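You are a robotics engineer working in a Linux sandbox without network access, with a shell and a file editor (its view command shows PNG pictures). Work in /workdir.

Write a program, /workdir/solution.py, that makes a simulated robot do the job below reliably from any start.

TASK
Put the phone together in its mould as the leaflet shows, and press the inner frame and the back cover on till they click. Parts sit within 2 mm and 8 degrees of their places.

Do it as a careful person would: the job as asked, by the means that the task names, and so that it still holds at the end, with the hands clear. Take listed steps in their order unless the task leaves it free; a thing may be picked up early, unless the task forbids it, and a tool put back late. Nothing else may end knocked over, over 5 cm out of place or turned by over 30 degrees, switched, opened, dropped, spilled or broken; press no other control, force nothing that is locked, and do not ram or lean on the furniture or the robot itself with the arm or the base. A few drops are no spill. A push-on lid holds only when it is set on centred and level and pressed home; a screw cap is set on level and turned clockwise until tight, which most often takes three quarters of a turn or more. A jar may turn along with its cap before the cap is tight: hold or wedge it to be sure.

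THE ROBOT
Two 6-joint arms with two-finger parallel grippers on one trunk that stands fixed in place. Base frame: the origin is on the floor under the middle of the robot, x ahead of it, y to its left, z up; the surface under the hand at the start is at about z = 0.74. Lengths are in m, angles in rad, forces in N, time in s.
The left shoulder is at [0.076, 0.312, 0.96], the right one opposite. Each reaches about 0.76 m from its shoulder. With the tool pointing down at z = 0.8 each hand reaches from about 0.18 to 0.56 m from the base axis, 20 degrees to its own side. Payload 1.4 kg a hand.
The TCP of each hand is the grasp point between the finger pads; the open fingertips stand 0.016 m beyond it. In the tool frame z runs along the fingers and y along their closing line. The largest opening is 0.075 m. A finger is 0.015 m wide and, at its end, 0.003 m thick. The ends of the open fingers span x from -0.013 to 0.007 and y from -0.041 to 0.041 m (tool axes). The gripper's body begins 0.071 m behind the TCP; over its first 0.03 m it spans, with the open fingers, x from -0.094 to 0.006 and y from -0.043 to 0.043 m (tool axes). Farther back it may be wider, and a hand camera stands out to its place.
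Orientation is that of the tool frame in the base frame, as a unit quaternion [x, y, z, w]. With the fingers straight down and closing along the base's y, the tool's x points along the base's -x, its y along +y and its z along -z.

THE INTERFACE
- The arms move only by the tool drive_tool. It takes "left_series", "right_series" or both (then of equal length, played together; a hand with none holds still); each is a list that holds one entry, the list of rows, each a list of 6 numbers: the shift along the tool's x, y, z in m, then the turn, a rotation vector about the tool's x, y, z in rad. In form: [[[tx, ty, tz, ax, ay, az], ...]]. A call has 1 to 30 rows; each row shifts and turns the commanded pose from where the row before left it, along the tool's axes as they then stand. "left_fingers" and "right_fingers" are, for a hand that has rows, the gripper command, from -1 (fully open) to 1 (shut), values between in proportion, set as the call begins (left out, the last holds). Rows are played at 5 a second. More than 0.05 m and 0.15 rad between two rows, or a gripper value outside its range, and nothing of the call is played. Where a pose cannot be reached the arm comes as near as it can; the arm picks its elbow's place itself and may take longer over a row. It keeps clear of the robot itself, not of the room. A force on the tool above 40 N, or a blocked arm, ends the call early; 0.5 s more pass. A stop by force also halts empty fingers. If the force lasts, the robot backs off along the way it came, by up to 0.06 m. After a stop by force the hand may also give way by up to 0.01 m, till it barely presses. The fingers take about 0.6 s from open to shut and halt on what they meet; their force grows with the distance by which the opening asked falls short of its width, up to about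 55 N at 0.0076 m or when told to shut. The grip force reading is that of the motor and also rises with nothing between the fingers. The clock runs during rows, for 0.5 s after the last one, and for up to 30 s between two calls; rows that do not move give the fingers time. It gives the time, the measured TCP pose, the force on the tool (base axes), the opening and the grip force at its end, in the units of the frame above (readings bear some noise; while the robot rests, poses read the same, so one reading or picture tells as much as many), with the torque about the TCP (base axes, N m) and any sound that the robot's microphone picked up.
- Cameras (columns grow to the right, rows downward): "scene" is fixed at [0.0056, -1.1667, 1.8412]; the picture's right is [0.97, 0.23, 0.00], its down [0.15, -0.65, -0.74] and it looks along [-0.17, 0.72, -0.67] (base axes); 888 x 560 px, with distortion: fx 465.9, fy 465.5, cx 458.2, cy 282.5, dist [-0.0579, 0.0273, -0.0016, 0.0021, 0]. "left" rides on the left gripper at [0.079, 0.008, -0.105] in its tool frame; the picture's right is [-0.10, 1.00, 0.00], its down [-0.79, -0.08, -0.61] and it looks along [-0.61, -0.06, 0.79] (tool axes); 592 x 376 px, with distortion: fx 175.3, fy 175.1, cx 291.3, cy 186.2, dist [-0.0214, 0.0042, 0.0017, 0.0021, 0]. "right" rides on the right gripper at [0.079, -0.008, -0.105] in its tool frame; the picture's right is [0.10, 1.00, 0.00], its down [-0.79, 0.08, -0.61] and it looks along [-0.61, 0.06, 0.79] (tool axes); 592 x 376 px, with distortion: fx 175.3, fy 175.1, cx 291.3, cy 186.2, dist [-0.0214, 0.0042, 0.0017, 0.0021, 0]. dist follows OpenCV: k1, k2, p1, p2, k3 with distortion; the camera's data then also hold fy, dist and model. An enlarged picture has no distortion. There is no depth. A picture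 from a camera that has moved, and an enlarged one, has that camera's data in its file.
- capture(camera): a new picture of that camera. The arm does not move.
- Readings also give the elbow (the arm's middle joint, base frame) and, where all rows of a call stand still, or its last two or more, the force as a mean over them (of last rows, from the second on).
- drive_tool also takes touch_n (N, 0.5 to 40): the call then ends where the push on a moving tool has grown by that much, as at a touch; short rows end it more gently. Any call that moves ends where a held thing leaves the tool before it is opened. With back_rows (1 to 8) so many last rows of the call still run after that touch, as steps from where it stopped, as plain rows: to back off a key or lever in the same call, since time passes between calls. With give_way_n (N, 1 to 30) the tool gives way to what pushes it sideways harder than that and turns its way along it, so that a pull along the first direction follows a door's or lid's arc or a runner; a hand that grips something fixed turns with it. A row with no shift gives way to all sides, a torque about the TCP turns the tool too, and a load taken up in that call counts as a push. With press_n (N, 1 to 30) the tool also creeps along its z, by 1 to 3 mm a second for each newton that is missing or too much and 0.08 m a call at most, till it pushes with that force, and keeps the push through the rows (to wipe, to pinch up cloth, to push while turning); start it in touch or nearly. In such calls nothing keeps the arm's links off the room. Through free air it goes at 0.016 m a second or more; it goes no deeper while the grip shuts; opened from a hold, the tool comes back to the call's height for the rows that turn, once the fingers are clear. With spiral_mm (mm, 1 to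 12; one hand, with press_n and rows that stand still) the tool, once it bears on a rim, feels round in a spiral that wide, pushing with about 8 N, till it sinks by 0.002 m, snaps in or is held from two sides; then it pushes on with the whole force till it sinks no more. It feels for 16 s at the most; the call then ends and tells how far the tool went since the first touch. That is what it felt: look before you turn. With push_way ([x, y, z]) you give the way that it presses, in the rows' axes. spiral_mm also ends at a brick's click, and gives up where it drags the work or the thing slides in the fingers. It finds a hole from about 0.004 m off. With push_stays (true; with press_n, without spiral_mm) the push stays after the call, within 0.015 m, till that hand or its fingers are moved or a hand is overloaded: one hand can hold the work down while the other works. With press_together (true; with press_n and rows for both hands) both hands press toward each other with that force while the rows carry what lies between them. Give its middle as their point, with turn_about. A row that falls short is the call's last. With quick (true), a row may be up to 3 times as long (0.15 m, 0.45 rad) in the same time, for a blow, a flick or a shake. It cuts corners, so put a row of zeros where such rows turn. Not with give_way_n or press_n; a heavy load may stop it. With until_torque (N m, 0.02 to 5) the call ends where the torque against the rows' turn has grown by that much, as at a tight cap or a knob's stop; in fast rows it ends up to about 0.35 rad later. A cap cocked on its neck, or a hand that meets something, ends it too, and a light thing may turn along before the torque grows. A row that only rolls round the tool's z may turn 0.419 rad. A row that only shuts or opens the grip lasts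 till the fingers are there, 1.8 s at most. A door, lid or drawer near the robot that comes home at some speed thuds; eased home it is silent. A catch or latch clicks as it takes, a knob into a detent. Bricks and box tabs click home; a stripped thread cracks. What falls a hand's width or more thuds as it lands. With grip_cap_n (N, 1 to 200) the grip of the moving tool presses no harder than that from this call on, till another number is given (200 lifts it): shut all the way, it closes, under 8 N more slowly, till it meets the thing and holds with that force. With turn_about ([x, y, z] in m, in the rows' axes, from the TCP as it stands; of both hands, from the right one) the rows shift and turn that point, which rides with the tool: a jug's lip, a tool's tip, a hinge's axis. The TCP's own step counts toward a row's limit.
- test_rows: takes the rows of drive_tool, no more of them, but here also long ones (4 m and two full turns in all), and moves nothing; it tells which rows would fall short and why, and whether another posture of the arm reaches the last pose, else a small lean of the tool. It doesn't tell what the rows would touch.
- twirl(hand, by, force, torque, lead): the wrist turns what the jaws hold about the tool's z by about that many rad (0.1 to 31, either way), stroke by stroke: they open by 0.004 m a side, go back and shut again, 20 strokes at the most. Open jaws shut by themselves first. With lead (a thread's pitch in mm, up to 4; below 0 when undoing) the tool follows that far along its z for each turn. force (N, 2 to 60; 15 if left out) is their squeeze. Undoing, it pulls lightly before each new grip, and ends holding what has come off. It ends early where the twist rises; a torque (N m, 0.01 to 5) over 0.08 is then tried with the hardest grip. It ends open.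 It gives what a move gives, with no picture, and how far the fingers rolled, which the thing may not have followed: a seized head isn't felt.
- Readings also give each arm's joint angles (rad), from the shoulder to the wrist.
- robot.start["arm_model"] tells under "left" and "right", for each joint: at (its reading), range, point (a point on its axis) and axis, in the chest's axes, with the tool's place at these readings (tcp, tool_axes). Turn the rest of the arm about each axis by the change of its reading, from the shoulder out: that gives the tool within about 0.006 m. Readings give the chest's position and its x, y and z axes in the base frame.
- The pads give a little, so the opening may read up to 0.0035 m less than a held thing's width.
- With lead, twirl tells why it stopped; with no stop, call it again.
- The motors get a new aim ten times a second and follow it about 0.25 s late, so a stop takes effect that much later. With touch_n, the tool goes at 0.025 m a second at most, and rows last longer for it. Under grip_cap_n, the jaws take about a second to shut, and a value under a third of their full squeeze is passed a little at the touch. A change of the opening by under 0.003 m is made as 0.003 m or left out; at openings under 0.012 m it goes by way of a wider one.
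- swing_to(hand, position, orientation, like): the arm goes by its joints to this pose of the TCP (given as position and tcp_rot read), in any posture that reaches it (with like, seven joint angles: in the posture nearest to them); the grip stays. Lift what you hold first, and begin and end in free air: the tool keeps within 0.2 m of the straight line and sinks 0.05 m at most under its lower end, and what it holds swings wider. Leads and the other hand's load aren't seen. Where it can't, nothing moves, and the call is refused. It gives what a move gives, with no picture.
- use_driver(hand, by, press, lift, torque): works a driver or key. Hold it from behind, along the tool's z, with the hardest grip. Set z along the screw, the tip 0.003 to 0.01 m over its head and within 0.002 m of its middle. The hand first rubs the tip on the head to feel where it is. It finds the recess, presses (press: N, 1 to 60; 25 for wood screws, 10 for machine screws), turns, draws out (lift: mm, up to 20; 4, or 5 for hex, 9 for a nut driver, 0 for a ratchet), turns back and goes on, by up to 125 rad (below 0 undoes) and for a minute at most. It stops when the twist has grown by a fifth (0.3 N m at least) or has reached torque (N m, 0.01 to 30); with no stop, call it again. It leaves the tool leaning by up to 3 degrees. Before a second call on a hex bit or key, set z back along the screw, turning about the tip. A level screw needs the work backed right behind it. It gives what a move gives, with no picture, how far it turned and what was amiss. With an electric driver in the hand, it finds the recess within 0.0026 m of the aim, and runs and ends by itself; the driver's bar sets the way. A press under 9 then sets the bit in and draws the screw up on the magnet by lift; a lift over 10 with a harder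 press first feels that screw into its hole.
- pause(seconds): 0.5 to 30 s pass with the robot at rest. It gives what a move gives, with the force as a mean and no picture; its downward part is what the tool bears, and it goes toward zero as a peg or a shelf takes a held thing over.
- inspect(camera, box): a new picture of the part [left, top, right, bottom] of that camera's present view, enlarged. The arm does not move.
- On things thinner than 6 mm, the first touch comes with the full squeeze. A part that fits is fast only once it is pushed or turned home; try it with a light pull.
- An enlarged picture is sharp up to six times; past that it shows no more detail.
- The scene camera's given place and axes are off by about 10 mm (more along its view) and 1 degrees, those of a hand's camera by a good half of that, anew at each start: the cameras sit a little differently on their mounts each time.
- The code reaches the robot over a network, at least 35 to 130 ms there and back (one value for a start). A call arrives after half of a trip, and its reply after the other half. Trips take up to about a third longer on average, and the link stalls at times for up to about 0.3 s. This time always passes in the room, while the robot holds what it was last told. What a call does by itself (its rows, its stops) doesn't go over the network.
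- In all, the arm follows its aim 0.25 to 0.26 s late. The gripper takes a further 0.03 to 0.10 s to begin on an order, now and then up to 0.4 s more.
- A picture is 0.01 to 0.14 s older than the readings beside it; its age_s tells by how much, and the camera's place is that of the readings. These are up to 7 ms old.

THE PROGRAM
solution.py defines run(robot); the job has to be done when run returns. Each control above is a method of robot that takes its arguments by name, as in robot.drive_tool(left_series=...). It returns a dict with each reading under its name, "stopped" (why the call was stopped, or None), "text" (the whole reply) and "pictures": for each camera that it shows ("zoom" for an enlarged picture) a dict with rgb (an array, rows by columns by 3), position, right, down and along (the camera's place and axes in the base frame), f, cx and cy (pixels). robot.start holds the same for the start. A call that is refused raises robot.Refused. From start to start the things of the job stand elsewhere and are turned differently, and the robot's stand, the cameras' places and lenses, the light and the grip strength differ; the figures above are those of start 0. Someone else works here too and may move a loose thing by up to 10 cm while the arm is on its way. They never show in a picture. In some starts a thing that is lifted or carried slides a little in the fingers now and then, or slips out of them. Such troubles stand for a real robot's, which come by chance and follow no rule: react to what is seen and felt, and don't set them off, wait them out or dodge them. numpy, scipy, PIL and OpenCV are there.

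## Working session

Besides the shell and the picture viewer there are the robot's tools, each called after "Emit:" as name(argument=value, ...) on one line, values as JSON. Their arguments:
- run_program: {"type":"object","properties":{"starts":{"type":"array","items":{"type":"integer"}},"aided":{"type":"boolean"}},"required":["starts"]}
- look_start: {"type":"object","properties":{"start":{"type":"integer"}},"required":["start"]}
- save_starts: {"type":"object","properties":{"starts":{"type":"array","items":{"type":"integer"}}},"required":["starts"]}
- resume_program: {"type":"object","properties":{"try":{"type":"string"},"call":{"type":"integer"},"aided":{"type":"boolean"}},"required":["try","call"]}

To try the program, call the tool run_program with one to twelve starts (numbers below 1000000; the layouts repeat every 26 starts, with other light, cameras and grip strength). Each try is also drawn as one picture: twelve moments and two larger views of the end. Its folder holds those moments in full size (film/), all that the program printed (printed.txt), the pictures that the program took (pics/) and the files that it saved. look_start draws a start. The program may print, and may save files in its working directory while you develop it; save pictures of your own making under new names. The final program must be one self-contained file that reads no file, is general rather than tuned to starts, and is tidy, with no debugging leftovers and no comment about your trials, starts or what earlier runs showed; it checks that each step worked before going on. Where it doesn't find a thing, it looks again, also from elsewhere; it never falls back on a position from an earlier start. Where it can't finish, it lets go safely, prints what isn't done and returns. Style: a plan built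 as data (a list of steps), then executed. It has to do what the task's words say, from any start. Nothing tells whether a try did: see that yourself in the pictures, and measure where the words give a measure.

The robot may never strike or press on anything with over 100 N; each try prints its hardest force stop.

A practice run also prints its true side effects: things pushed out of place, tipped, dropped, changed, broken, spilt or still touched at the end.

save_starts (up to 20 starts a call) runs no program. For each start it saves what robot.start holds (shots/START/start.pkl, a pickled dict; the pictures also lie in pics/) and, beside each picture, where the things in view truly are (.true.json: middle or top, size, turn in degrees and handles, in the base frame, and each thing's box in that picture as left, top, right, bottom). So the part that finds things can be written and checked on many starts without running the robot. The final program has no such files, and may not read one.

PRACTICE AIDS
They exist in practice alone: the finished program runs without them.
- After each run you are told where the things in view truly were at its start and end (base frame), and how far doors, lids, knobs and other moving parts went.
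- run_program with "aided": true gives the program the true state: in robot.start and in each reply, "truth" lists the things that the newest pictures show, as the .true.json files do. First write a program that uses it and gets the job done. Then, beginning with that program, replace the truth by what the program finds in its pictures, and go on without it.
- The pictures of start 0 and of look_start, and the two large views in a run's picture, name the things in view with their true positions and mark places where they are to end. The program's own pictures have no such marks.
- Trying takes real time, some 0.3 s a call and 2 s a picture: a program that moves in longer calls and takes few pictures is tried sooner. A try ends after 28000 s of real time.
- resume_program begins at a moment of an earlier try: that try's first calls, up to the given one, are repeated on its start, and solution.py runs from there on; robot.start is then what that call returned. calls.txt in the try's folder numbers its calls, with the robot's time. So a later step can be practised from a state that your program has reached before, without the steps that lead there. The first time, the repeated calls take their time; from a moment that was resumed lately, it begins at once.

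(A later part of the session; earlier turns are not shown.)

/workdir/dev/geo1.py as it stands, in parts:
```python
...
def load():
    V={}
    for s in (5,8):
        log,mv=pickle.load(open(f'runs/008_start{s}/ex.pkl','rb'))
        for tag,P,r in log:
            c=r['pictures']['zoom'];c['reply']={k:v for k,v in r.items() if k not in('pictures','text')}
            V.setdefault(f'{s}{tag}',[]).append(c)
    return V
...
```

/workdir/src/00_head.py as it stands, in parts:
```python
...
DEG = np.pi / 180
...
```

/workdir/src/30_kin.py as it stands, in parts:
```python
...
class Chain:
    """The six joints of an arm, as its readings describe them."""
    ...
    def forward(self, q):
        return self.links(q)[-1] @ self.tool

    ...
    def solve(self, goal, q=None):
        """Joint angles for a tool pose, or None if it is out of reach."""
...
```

View /workdir/pics/stair.png

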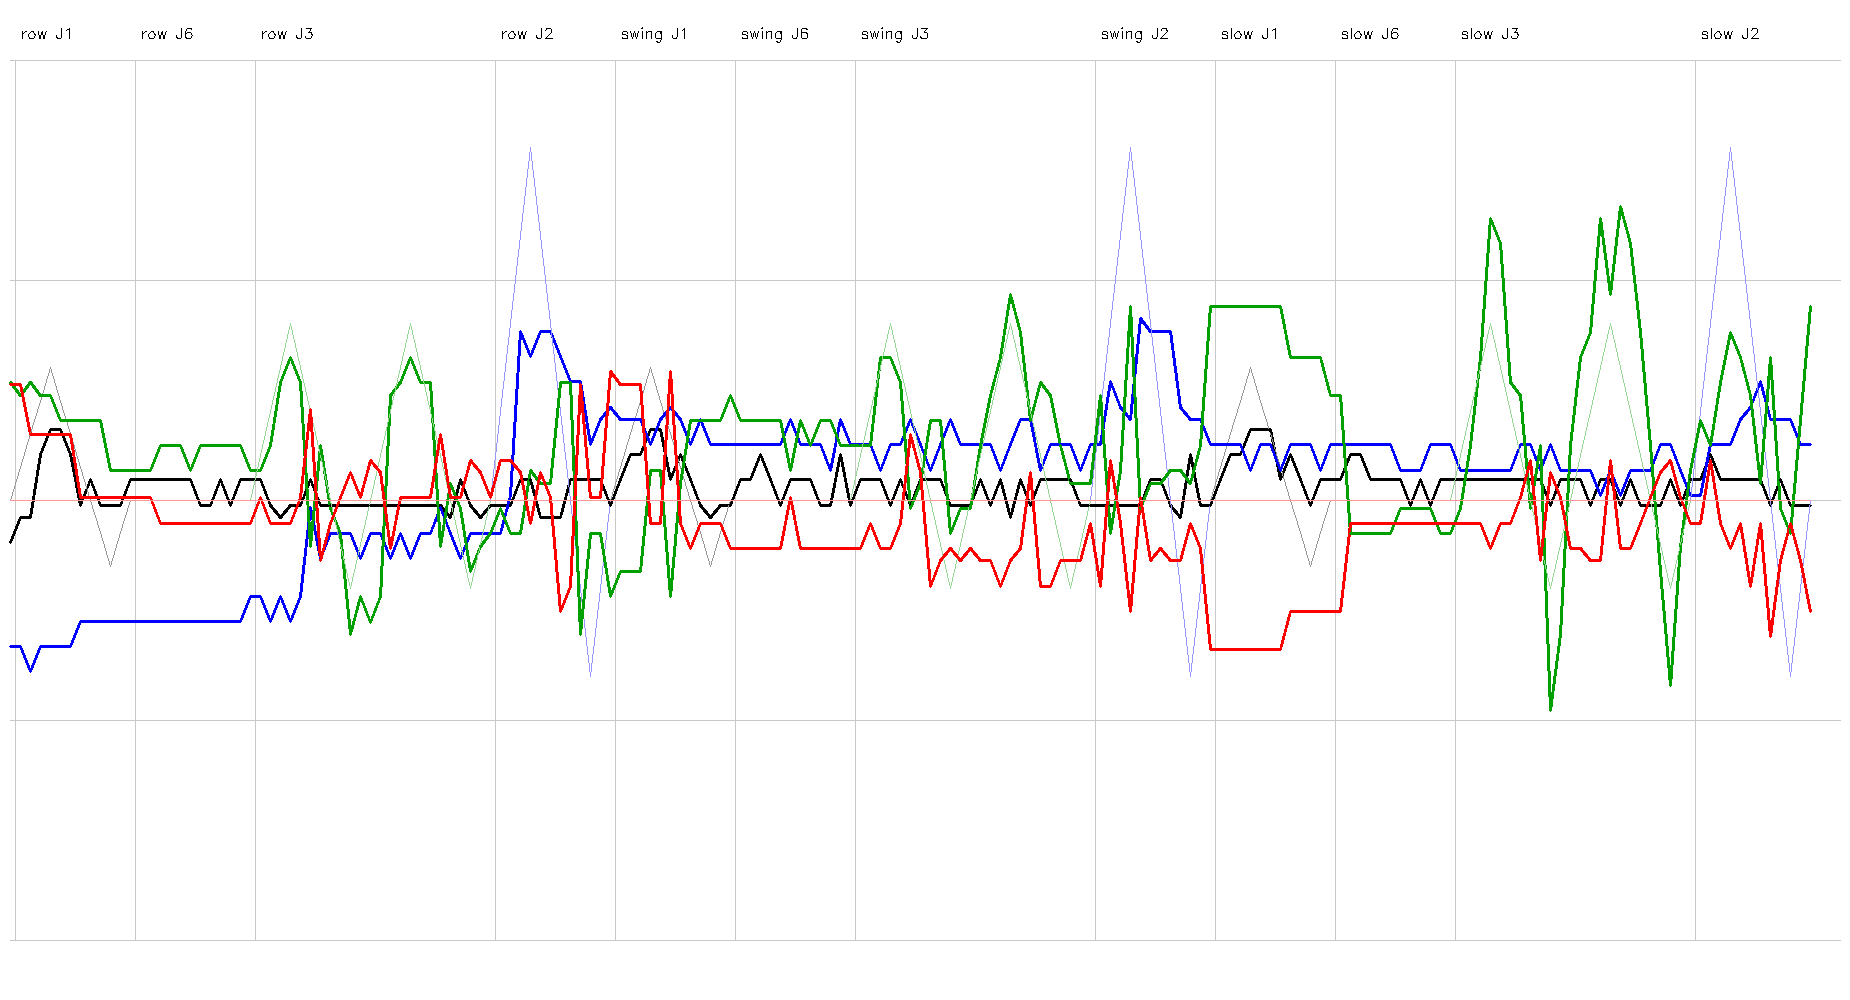

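```bash
cd /workdir; cat > dev/t10.py <<'E'
from common import *
log=pickle.load(open('runs/013_start8/ex.pkl','rb'))
st=pickle.load(open(f'shots/8/start.pkl','rb'));ch=Chain(st,'right');q0=log[0][1]
for tag,q,r in log:
    if tag.startswith('swing') and tag!='swing J6':
        T=ch.forward(q);A=T.copy();A[:3,3]=np.round(A[:3,3]);qa=ch.solve(A,q)
        print(tag,((q-q0)/DEG)[:4],'rounded',((qa-q0)/DEG)[:4],'read',((np.array(r['right_joint angles'])[ch.JOINTS]-q0)/DEG)[:4],r['right_force'])
E
python3 dev/t10.py
```

```text
swing J1 [0.15 0.   0.   0.  ] rounded [ 0.16 -0.09  0.17 -0.08] read [ 0.09  0.37 -0.33  0.53] [0.9, -0.4, -1.4]
swing J1 [0.3 0.  0.  0. ] rounded [ 0.25  0.09 -0.17  0.07] read [ 0.21  0.37 -0.33  0.53] [-1.4, -0.7, -0.5]
swing J1 [0.45 0.   0.   0.  ] rounded [ 0.41  0.   -0.   -0.  ] read [ 0.21  0.37 -0.33  0.53] [-0.4, -1.4, 0.0]
swing J1 [0.6 0.  0.  0. ] rounded [ 0.57 -0.09  0.16 -0.08] read [ 0.32  0.25  0.13 -0.11] [5.0, 3.4, 0.8]
swing J1 [0.45 0.   0.   0.  ] rounded [ 0.41  0.   -0.   -0.  ] read [ 0.32  0.37  0.13 -0.11] [3.3, 1.6, -0.7]
swing J1 [0.3 0.  0.  0. ] rounded [ 0.25  0.09 -0.17  0.07] read [ 0.09  0.42 -0.44  0.58] [-11.3, -8.8, -1.2]
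swing J1 [0.15 0.   0.   0.  ] rounded [ 0.16 -0.09  0.17 -0.08] read [ 0.21  0.37  0.08 -0.11] [3.3, 2.9, -0.3]
swing J1 [0. 0. 0. 0.] rounded [0. 0. 0. 0.] read [ 0.09  0.25  0.36 -0.22] [6.2, 5.1, 0.1]
swing J1 [-0.15  0.    0.    0.  ] rounded [-0.16  0.09 -0.18  0.08] read [-0.02  0.37  0.36 -0.11] [-3.3, -1.7, -0.5]
swing J1 [-0.3  0.   0.   0. ] rounded [-0.25 -0.09  0.17 -0.07] read [-0.08  0.25  0.36 -0.11] [2.1, 1.6, 0.3]
swing J1 [-0.15  0.    0.    0.  ] rounded [-0.16  0.09 -0.18  0.08] read [-0.02  0.25  0.36 -0.11] [0.8, 1.0, -0.4]
swing J1 [0. 0. 0. 0.] rounded [0. 0. 0. 0.] read [-0.02  0.25  0.48 -0.22] [7.1, 4.6, 0.3]
swing J3 [0.  0.  0.2 0. ] rounded [-0.03 -0.15  0.49 -0.15] read [ 0.09  0.25  0.25 -0.22] [-2.8, -1.5, -0.9]
swing J3 [0.  0.  0.4 0. ] rounded [ 0.03 -0.1   0.62 -0.12] read [ 0.09  0.25  0.25 -0.11] [-0.6, -1.1, 0.2]
swing J3 [0.  0.  0.6 0. ] rounded [-0.06  0.03  0.6  -0.04] read [ 0.09  0.14  0.65 -0.22] [4.9, 2.9, 0.8]
swing J3 [0.  0.  0.8 0. ] rounded [-0.    0.08  0.72 -0.  ] read [-0.02  0.25  0.65 -0.22] [3.1, 1.4, 0.9]
swing J3 [0.  0.  0.6 0. ] rounded [-0.06  0.03  0.6  -0.04] read [ 0.09  0.25  0.53 -0.11] [-0.7, -0.5, -1.5]
swing J3 [0.  0.  0.4 0. ] rounded [ 0.03 -0.1   0.62 -0.12] read [-0.02  0.37 -0.04  0.3 ] [-11.1, -6.7, -1.1]
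swing J3 [0.  0.  0.2 0. ] rounded [-0.03 -0.15  0.49 -0.15] read [0.09 0.25 0.08 0.12] [-4.4, -2.9, -0.3]
swing J3 [0. 0. 0. 0.] rounded [0. 0. 0. 0.] read [ 0.09  0.14  0.36 -0.39] [11.2, 7.5, 0.6]
swing J3 [ 0.   0.  -0.2  0. ] rounded [ 0.03  0.15 -0.5   0.15] read [ 0.09  0.25  0.36 -0.28] [-0.1, 0.1, -0.7]
swing J3 [ 0.   0.  -0.4  0. ] rounded [-0.03  0.11 -0.63  0.12] read [-0.02  0.37 -0.15 -0.22] [-4.2, -3.1, -0.9]
swing J3 [ 0.   0.  -0.2  0. ] rounded [ 0.03  0.15 -0.5   0.15] read [-0.02  0.25 -0.04 -0.28] [1.4, 2.2, 0.3]
swing J3 [0. 0. 0. 0.] rounded [0. 0. 0. 0.] read [-0.02  0.25 -0.04 -0.22] [2.5, 2.2, 0.6]
swing J3 [0.  0.  0.2 0. ] rounded [-0.03 -0.15  0.49 -0.15] read [ 0.09  0.25  0.25 -0.28] [5.1, 3.5, 0.0]
swing J3 [0.  0.  0.4 0. ] rounded [ 0.03 -0.1   0.62 -0.12] read [-0.02  0.25  0.48 -0.28] [-8.1, -5.8, 0.1]
swing J3 [0.  0.  0.6 0. ] rounded [-0.06  0.03  0.6  -0.04] read [ 0.09  0.14  0.65 -0.39] [10.8, 7.6, 0.3]
swing J3 [0.  0.  0.8 0. ] rounded [-0.    0.08  0.72 -0.  ] read [-0.08  0.25  0.94 -0.28] [-6.5, -4.6, -1.1]
swing J3 [0.  0.  0.6 0. ] rounded [-0.06  0.03  0.6  -0.04] read [ 0.09  0.37  0.76 -0.22] [-11.9, -7.4, -1.0]
swing J3 [0.  0.  0.4 0. ] rounded [ 0.03 -0.1   0.62 -0.12] read [-0.02  0.37  0.36  0.12] [-8.2, -5.5, -1.8]
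swing J3 [0.  0.  0.2 0. ] rounded [-0.03 -0.15  0.49 -0.15] read [ 0.09  0.14  0.53 -0.39] [4.2, 3.5, 1.1]
swing J3 [0. 0. 0. 0.] rounded [0. 0. 0. 0.] read [ 0.09  0.25  0.48 -0.39] [-1.0, -0.3, -1.7]
swing J3 [ 0.   0.  -0.2  0. ] rounded [ 0.03  0.15 -0.5   0.15] read [ 0.09  0.25  0.25 -0.28] [-4.9, -3.5, -2.0]
swing J3 [ 0.   0.  -0.4  0. ] rounded [-0.03  0.11 -0.63  0.12] read [ 0.09  0.25  0.08 -0.28] [-0.1, -0.3, -0.9]
swing J3 [ 0.   0.  -0.2  0. ] rounded [ 0.03  0.15 -0.5   0.15] read [-0.02  0.14  0.08 -0.28] [5.4, 2.8, 0.9]
swing J3 [0. 0. 0. 0.] rounded [0. 0. 0. 0.] read [-0.02  0.25  0.08 -0.11] [2.9, 2.2, 0.9]
swing J2 [0.  0.4 0.  0. ] rounded [ 0.06  0.41 -0.1   0.1 ] read [-0.02  0.25  0.48 -0.39] [0.9, 1.3, 1.3]
swing J2 [0.  0.8 0.  0. ] rounded [-0.03  0.94 -0.22  0.07] read [-0.02  0.54 -0.15  0.18] [-6.7, -5.2, -0.4]
swing J2 [0.  1.2 0.  0. ] rounded [-0.06  1.17  0.02 -0.  ] read [-0.02  0.42  0.13 -0.11] [3.1, 2.4, 1.1]
swing J2 [0.  1.6 0.  0. ] rounded [-0.    1.6  -0.11  0.11] read [-0.02  0.37  0.88 -0.51] [8.2, 4.4, 1.7]
swing J2 [0.  1.2 0.  0. ] rounded [-0.06  1.17  0.02 -0.  ] read [-0.02  0.82 -0.04  0.01] [-8.2, -6.0, -1.0]
swing J2 [0.  0.8 0.  0. ] rounded [-0.03  0.94 -0.22  0.07] read [ 0.09  0.77  0.08 -0.28] [-0.7, -1.6, -0.6]
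swing J2 [0.  0.4 0.  0. ] rounded [ 0.06  0.41 -0.1   0.1 ] read [ 0.09  0.77  0.08 -0.22] [-2.9, -2.4, -0.8]
swing J2 [0. 0. 0. 0.] rounded [0. 0. 0. 0.] read [-0.02  0.77  0.13 -0.28] [-1.5, -1.2, -1.2]
swing J2 [ 0.  -0.4  0.   0. ] rounded [-0.06 -0.4   0.09 -0.1 ] read [-0.08  0.42  0.13 -0.28] [12.9, 10.0, -1.6]
swing J2 [ 0.  -0.8  0.   0. ] rounded [ 0.03 -0.91  0.15 -0.04] read [ 0.21  0.37  0.08 -0.11] [9.5, 5.5, -2.5]
swing J2 [ 0.  -0.4  0.   0. ] rounded [-0.06 -0.4   0.09 -0.1 ] read [-0.02  0.37  0.25 -0.22] [-0.8, -0.4, -1.0]
swing J2 [0. 0. 0. 0.] rounded [0. 0. 0. 0.] read [-0.02  0.25  0.88 -0.68] [-0.2, -0.3, -0.9]
```

```bash
cd /workdir && ls -la . src dev runs && cat src/00_head.py src/10_edges.py
```

```text
.:
total 52
drwxr-xr-x  8 agent agent  4096 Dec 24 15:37 .
drwxr-xr-x 22 root  root   4096 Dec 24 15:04 ..
drwxr-xr-x  2 agent agent  4096 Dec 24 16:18 dev
drwxr-xr-x  2 agent agent  4096 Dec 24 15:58 pics
drwxr-xr-x 15 agent agent  4096 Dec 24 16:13 runs
drwxr-xr-x 30 agent agent  4096 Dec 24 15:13 shots
-rw-r--r--  1 agent agent 20377 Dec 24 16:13 solution.py
drwxr-xr-x  2 agent agent  4096 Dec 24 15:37 src
drwxr-xr-x  3 agent agent  4096 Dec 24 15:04 start0

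dev:
total 156
drwxr-xr-x 2 agent agent 4096 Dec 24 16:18 .
drwxr-xr-x 8 agent agent 4096 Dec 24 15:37 ..
-rw-r--r-- 1 agent agent 1344 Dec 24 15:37 common.py
-rw-r--r-- 1 agent agent  947 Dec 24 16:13 ex_a.py
-rw-r--r-- 1 agent agent 2099 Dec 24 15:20 exhead.py
-rw-r--r-- 1 agent agent 1325 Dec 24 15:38 exhead2.py
-rw-r--r-- 1 agent agent  481 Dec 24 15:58 f0.py
-rw-r--r-- 1 agent agent 2083 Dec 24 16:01 f1.py
-rw-r--r-- 1 agent agent  762 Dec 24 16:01 fingT.pkl
-rw-r--r-- 1 agent agent 2670 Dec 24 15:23 geo0.py
-rw-r--r-- 1 agent agent 2119 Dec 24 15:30 geo1.py
-rw-r--r-- 1 agent agent  525 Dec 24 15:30 geo2.py
-rw-r--r-- 1 agent agent 3914 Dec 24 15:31 geo3.py
-rw-r--r-- 1 agent agent 2083 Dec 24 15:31 geo4.py
-rw-r--r-- 1 agent agent 1358 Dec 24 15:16 kin.py
-rw-r--r-- 1 agent agent  484 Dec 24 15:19 mont.py
-rw-r--r-- 1 agent agent  565 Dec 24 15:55 p0.py
-rw-r--r-- 1 agent agent 1414 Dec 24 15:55 p1.py
-rw-r--r-- 1 agent agent  208 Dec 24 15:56 p2.py
-rw-r--r-- 1 agent agent 4075 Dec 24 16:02 p3.py
-rw-r--r-- 1 agent agent  648 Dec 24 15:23 poses0.pkl
-rw-r--r-- 1 agent agent 2852 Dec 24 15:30 poses1.pkl
-rw-r--r-- 1 agent agent 2852 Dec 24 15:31 poses2.pkl
-rw-r--r-- 1 agent agent 8120 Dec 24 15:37 poses3.pkl
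-rw-r--r-- 1 agent agent 8120 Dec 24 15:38 poses4.pkl
-rw-r--r-- 1 agent agent 1892 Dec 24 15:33 reach.py
-rw-r--r-- 1 agent agent 2032 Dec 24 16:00 refine.py
-rw-r--r-- 1 agent agent  895 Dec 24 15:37 t1.py
-rw-r--r-- 1 agent agent  454 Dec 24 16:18 t10.py
-rw-r--r-- 1 agent agent 1951 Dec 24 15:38 t2.py
-rw-r--r-- 1 agent agent 1119 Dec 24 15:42 t3.py
-rw-r--r-- 1 agent agent  643 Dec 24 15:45 t4.py
-rw-r--r-- 1 agent agent  349 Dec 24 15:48 t5.py
-rw-r--r-- 1 agent agent 1480 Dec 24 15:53 t6.py
-rw-r--r-- 1 agent agent  829 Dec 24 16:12 t7.py
-rw-r--r-- 1 agent agent  513 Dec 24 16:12 t8.py
-rw-r--r-- 1 agent agent  814 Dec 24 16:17 t9.py

runs:
total 60
drwxr-xr-x 15 agent agent 4096 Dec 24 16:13 .
drwxr-xr-x  8 agent agent 4096 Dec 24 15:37 ..
drwxr-xr-x  3 agent agent 4096 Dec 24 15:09 002_start1
drwxr-xr-x  4 agent agent 4096 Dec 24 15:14 004_start0
drwxr-xr-x  4 agent agent 4096 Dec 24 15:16 005_start0
drwxr-xr-x  4 agent agent 4096 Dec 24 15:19 006_start4
drwxr-xr-x  4 agent agent 4096 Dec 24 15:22 007_start4
drwxr-xr-x  4 agent agent 4096 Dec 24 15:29 008_start5
drwxr-xr-x  4 agent agent 4096 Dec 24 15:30 008_start8
drwxr-xr-x  4 agent agent 4096 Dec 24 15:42 009_start5
drwxr-xr-x  4 agent agent 4096 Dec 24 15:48 010_start5
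drwxr-xr-x  4 agent agent 4096 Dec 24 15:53 011_start5
drwxr-xr-x  4 agent agent 4096 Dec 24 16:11 012_start5
drwxr-xr-x  4 agent agent 4096 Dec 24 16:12 012_start8
drwxr-xr-x  4 agent agent 4096 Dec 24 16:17 013_start8

src:
total 32
drwxr-xr-x 2 agent agent  4096 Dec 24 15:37 .
drwxr-xr-x 8 agent agent  4096 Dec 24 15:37 ..
-rw-r--r-- 1 agent agent  1655 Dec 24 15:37 00_head.py
-rw-r--r-- 1 agent agent 11564 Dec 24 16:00 10_edges.py
-rw-r--r-- 1 agent agent  2138 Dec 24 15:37 20_models.py
-rw-r--r-- 1 agent agent  2748 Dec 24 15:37 30_kin.py
"""Puts the phone together in its mould, in the order of the leaflet.

The arms' readings are too coarse for pockets with 0.3 mm of play, so every pose that matters is
measured by fitting edge models of the mould, the parts and the fingers to hand camera pictures.
Lengths are in mm and angles in rad. The work frame has its origin in the middle of the mould's
plate, x toward the camera end and z up.
"""
import itertools
from dataclasses import dataclass, field

import cv2
import numpy as np
from scipy.ndimage import gaussian_filter1d
from scipy.spatial.transform import Rotation

DEG = np.pi / 180


# ---------------------------------------------------------------- poses as 4 x 4 matrices

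def pose(shift=(0, 0, 0), turn=(0, 0, 0)):
    T = np.eye(4)
    T[:3, :3] = cv2.Rodrigues(np.array(turn, float))[0]
    T[:3, 3] = shift
    return T


def flat(x, y, z, yaw=0.0):
    return pose((x, y, z), (0, 0, yaw))


def from_axes(axes, origin):
    u, _, vt = np.linalg.svd(np.array(axes, float).T)
    T = np.eye(4)
    T[:3, :3], T[:3, 3] = u @ vt, origin
    return T


def inv(T):
    S = np.eye(4)
    S[:3, :3] = T[:3, :3].T
    S[:3, 3] = -T[:3, :3].T @ T[:3, 3]
    return S


def carry(T, points):
    return np.asarray(points, float) @ T[:3, :3].T + T[:3, 3]


def twist(T):
    """The shift and the rotation vector of a pose."""
    return np.r_[T[:3, 3], Rotation.from_matrix(T[:3, :3]).as_rotvec()]


def yaw_of(T):
    return np.arctan2(T[1, 0], T[0, 0])


def wrap(angle, period=2 * np.pi):
    return (angle + period / 2) % period - period / 2


def unit(v):
    return v / np.maximum(np.linalg.norm(v, axis=-1, keepdims=True), 1e-9)


# ---------------------------------------------------------------- edge models

# How the colour changes on leaving a shape, as weights of red, green and blue. ANY takes any change.
DARK, BRIGHT, WARM, RED, ANY = range(5)
CUES = np.array([[1, 1, 1], [-1, -1, -1], [-1.8, 0, 1.5], [-1.5, 1.5, 1], [0, 0, 0]], np.float32) / 3


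@dataclass
class Edges:
    """Samples along outlines. Each has three corners of its cross-section, of which the
    outermost as seen from the camera makes the edge."""
    corners: np.ndarray
    normals: np.ndarray
    tangents: np.ndarray
    cues: np.ndarray

    def __add__(self, other):
        return Edges(*(np.concatenate(pair) for pair in zip(vars(self).values(), vars(other).values())))

    def __getitem__(self, keep):
        return Edges(*(column[keep] for column in vars(self).values()))

    def moved(self, T):
        return Edges(carry(T, self.corners), self.normals @ T[:3, :3].T, self.tangents @ T[:3, :3].T, self.cues)

    def seen_from(self, eye):
        outward = np.einsum("nkc,nc->nk", unit(self.corners - eye), self.normals)
        return self.corners[np.arange(len(outward)), outward.argmax(1)]


def edges(points, normals, section, cue):
    """section: (outward offset, height) of the corners of the outline's cross-section."""
    section = np.array((list(section) * 3)[:3], float)
    normals = np.c_[normals, np.zeros(len(normals))]
    corners = np.c_[points, np.zeros(len(points))][:, None] + normals[:, None] * section[None, :, :1]
    corners[..., 2] = section[:, 1]
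    return Edges(corners, normals, np.cross(normals, (0, 0, 1)), np.full(len(points), cue))


def line(a, b, normal, section, cue, step=1.5):
    count = max(2, int(np.hypot(b[0] - a[0], b[1] - a[1]) / step) + 1)
    return edges(np.linspace(a, b, count), np.tile(normal, (count, 1)), section, cue)


def rect(x, y, w, h, section, cue, trim=0.8, step=1.5, sides="NSEW", hole=False):
    found = []
    for side in sides:
        n = np.array({"N": (0, 1), "S": (0, -1), "E": (1, 0), "W": (-1, 0)}[side], float)
        middle = np.array([x, y]) + n * (w / 2, h / 2)
        half = np.abs(n[::-1]) * (w / 2 - trim, h / 2 - trim)
        found.append(line(middle - half, middle + half, -n if hole else n, section, cue, step))
    return join(found)


def disc(x, y, diameter, section, cue, count=20):
    a = np.arange(count) * 2 * np.pi / count
    normals = np.c_[np.cos(a), np.sin(a)]
    return edges((x, y) + normals * diameter / 2, normals, section, cue)


def ridge(a, b, normal, count):
    """A dark edge in space from a to b, without its very ends."""
    points = np.linspace(a, b, count + 2)[1:-1]
    tangent = unit(np.subtract(b, a))
    normal = unit(normal - tangent * (tangent @ normal))
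    return Edges(np.stack([points] * 3, 1), np.tile(normal, (count, 1)), np.tile(tangent, (count, 1)),
                 np.full(count, DARK))


def join(items):
    items = list(items)
    return sum(items[1:], items[0])


def block(x, y, w, h, z0, z1):
    """A box as half-spaces: rows (n, d) with n . p + d <= 0 inside."""
    return np.array([[1, 0, 0, -x - w / 2], [-1, 0, 0, x - w / 2], [0, 1, 0, -y - h / 2],
                     [0, -1, 0, y - h / 2], [0, 0, 1, -z1], [0, 0, -1, z0]], float)


def placed(solids, T):
    back = inv(T)
    return [solid @ back for solid in solids]


def hidden(points, eye, solids, margin=0.3):
    """Which points have one of the convex solids between them and the eye."""
    rays = eye - points
    blocked = np.zeros(len(points), bool)
    for solid in solids:
        height = points @ solid[:, :3].T + solid[:, 3] - margin
        rate = rays @ solid[:, :3].T
        t = -height / np.where(np.abs(rate) < 1e-9, 1e-9, rate)
        enter = np.where(rate < 0, t, 0).max(1).clip(0)
        leave = np.where(rate >= 0, t, 1).min(1)
        blocked |= enter < leave
    return blocked


# ---------------------------------------------------------------- fitting models to pictures

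class Picture:
    """A picture without distortion; points are given in the camera's frame."""

    def __init__(self, data):
        self.f, self.centre = data["f"], np.array([data["cx"], data["cy"]])
        self.rgb = np.asarray(data["rgb"], np.float32)
        self.size = np.array(self.rgb.shape[1::-1])

    def project(self, points):
        return self.centre + self.f * points[..., :2] / np.maximum(points[..., 2:], 1e-3)

    def shows(self, points, border=0.0):
        uv = self.project(points)
        return (points[..., 2] > 20) & (uv >= border).all(-1) & (uv <= self.size - 1 - border).all(-1)

    def sample(self, uv):
        flat_uv = uv.reshape(len(uv), -1, 2).astype(np.float32)
        colours = cv2.remap(self.rgb, flat_uv, None, cv2.INTER_LINEAR, borderMode=cv2.BORDER_REPLICATE)
        return colours.reshape(uv.shape[:-1] + (3,))


class Probe:
    """The colour steps across a model's edges in one picture, within reach (mm) of where they are due."""
    STEP = 0.5

    def __init__(self, picture, points, model, T, reach):
        inside = picture.shows(carry(T, points), 4)
        self.picture, self.index = picture, np.flatnonzero(inside)
        self.points = points = points[inside]
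        if not len(points):
            return
        model = model[inside]
        seen = carry(T, points)
        self.uv = picture.project(seen)
        along = unit(picture.project(carry(T, points + 0.1 * model.tangents)) - self.uv)
        across = along[:, ::-1] * (1, -1)
        outward = picture.project(carry(T, points + 0.1 * model.normals)) - self.uv
        self.across = across * np.sign((outward * across).sum(1, keepdims=True))
        self.scale = picture.f / seen[:, 2]
        self.reach = np.maximum(reach * self.scale, 1.5)
        count = int(np.ceil((min(self.reach.max(), 120) + 3) / self.STEP))
        self.offsets = np.arange(-count, count + 1) * self.STEP
        spots = self.uv[:, None] + self.offsets[:, None] * self.across[:, None]
        colours = sum(picture.sample(spots + k * along[:, None]) for k in (-2, -1, 0, 1, 2)) / 5
        change = gaussian_filter1d(colours, 1.3, axis=1, order=1, mode="nearest") / self.STEP
        self.rise = np.where(model.cues[:, None] == ANY, np.sqrt((change ** 2).mean(2)),
                             np.einsum("nkc,nc->nk", change, CUES[model.cues]))
        self.contrast = self.rise / (gaussian_filter1d(colours.mean(2), 4, axis=1, mode="nearest") + 15)
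        self.contrast[((spots < 1) | (spots > picture.size - 2)).any(2)] = 0

    def matches(self):
        """For each sample the offset (px) of the best step, and whether there is a clear one."""
        rows = np.arange(len(self.points))
        peak = np.zeros_like(self.rise, bool)
        peak[:, 1:-1] = (self.rise[:, 1:-1] > self.rise[:, :-2]) & (self.rise[:, 1:-1] >= self.rise[:, 2:])
        away = np.abs(self.offsets) / self.reach[:, None]
        worth = np.where(peak & (away <= 1), np.minimum(self.contrast, 0.25) * (1 - 0.5 * away), 0)
        best = worth.argmax(1).clip(1, len(self.offsets) - 2)
        before, at, after = (self.rise[rows, best + k] for k in (-1, 0, 1))
        fine = np.clip((before - after) / np.minimum(2 * (before - 2 * at + after), -1e-6), -0.5, 0.5)
        return self.offsets[best] + fine * self.STEP, (worth[rows, best] > 0.02) & (at > 1.5)

    def slopes(self, T):
        """How far (px) each sample moves across its edge with a shift or turn of the model in its own frame."""
        seen = carry(T, self.points)
        towards = np.c_[self.across, -(self.across * seen[:, :2]).sum(1) / seen[:, 2]] * (self.picture.f / seen[:, 2:])
        towards = towards @ T[:3, :3]
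        return np.c_[towards, np.cross(self.points, towards)]

    def support(self, T, moves, blur):
        """For each small move of the model (rows of twists), how well its samples then lie on steps."""
        width = max(1, int(round(blur * np.median(self.scale) / self.STEP))) * 2 + 1
        worth = cv2.dilate(np.minimum(self.contrast / 0.08, 1).clip(0).astype(np.float32), np.ones((1, width), np.uint8))
        worth -= worth.mean(1, keepdims=True)
        columns = np.rint((moves @ self.slopes(T).T - self.offsets[0]) / self.STEP).astype(int)
        return worth[np.arange(len(self.points)), columns.clip(0, len(self.offsets) - 1)].sum(1)


@dataclass
class Fit:
    T: np.ndarray
    share: float = 0.0
    count: int = 0
    spread: np.ndarray = field(default_factory=lambda: np.full(6, np.inf))


def probes(pictures, model, T, solids, reach):
    """solids: what may hide the model, in the camera's frame."""
    points = model.seen_from(inv(T)[:3, 3])
    free = ~hidden(carry(T, points), np.zeros(3), solids)
    made = [Probe(p, points[free], model[free], T, reach) for p in pictures]
    return [p for p in made if len(p.points)]


def search(pictures, model, T, solids, reach, turn=0.0, cell=0.5):
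    """Shifts the model in its own plane, and turns it, to where most of its edges are met."""
    radius = np.linalg.norm(model.corners[:, 0, :2], axis=1).max()
    steps = np.arange(-reach, reach + cell / 2, cell)
    turns = np.linspace(-turn, turn, 2 * int(turn * radius / cell / 2) + 1) if turn * radius > 2 * cell else [0.0]
    moves = np.array([(x, y, 0, 0, 0, a) for x in steps for y in steps for a in turns])
    thinned = model[::max(1, len(model.cues) // 350)]
    found = probes(pictures, thinned, T, solids, 1.5 * reach + turn * radius)
    if not found:
        return T
    best = moves[sum(p.support(T, moves, 0.7 * cell) for p in found).argmax()]
    return T @ pose(best[:3], best[3:])


def fit(pictures, model, T, solids, doubt, reaches=(1.2, 0.7, 0.4), prior=None):
    """Refines the pose T of a model in the camera's frame. doubt: how far it may lie from the prior pose
    (T if none is given), along and about the model's axes."""
    prior = T if prior is None else prior
    stiffness = np.diag(1 / np.array(doubt, float) ** 2)
    result = Fit(T)
    for reach in reaches:
        found = probes(pictures, model, T, solids, reach)
        if not found:
            return Fit(T)
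        offsets, clear = (np.concatenate(x) for x in zip(*(p.matches() for p in found)))
        slopes = np.concatenate([p.slopes(T) for p in found])
        scale = np.concatenate([p.scale for p in found])
        noise = np.hypot(0.3, 0.1 * scale)
        strayed, move = twist(inv(prior) @ T), np.zeros(6)
        for width in (reach, reach / 2, reach / 3, reach / 4, reach / 4):
            miss = (offsets - slopes @ move) / np.maximum(width * scale, 0.5)
            weights = clear / (1 + miss ** 2) ** 2 / noise ** 2 / 4
            normal = slopes.T @ (slopes * weights[:, None]) + stiffness
            move = np.linalg.solve(normal, slopes.T @ (weights * offsets) - stiffness @ strayed)
        T = T @ pose(move[:3], move[3:])
        met = clear & (np.abs(offsets - slopes @ move) < np.maximum(0.2 * scale, 0.7))
        result = Fit(T, met.mean(), int(met.sum()), np.sqrt(np.diag(np.linalg.inv(normal))))
    return result


def top_view(pictures, T, box, z, scale):
    """The plane at height z of the frame T as seen from above; box is (x0, y0, x1, y1). Unseen places are NaN."""
    x, y = np.meshgrid(np.arange(box[0], box[2], 1 / scale), np.arange(box[1], box[3], 1 / scale))
    points = carry(T, np.dstack([x, y, np.full_like(x, z)]))
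    view = np.full(x.shape + (3,), np.nan, np.float32)
    for picture in sorted(pictures, key=lambda p: p.f):
        inside = picture.shows(points, 1)
        view[inside] = picture.sample(picture.project(points))[inside]
    return view
```

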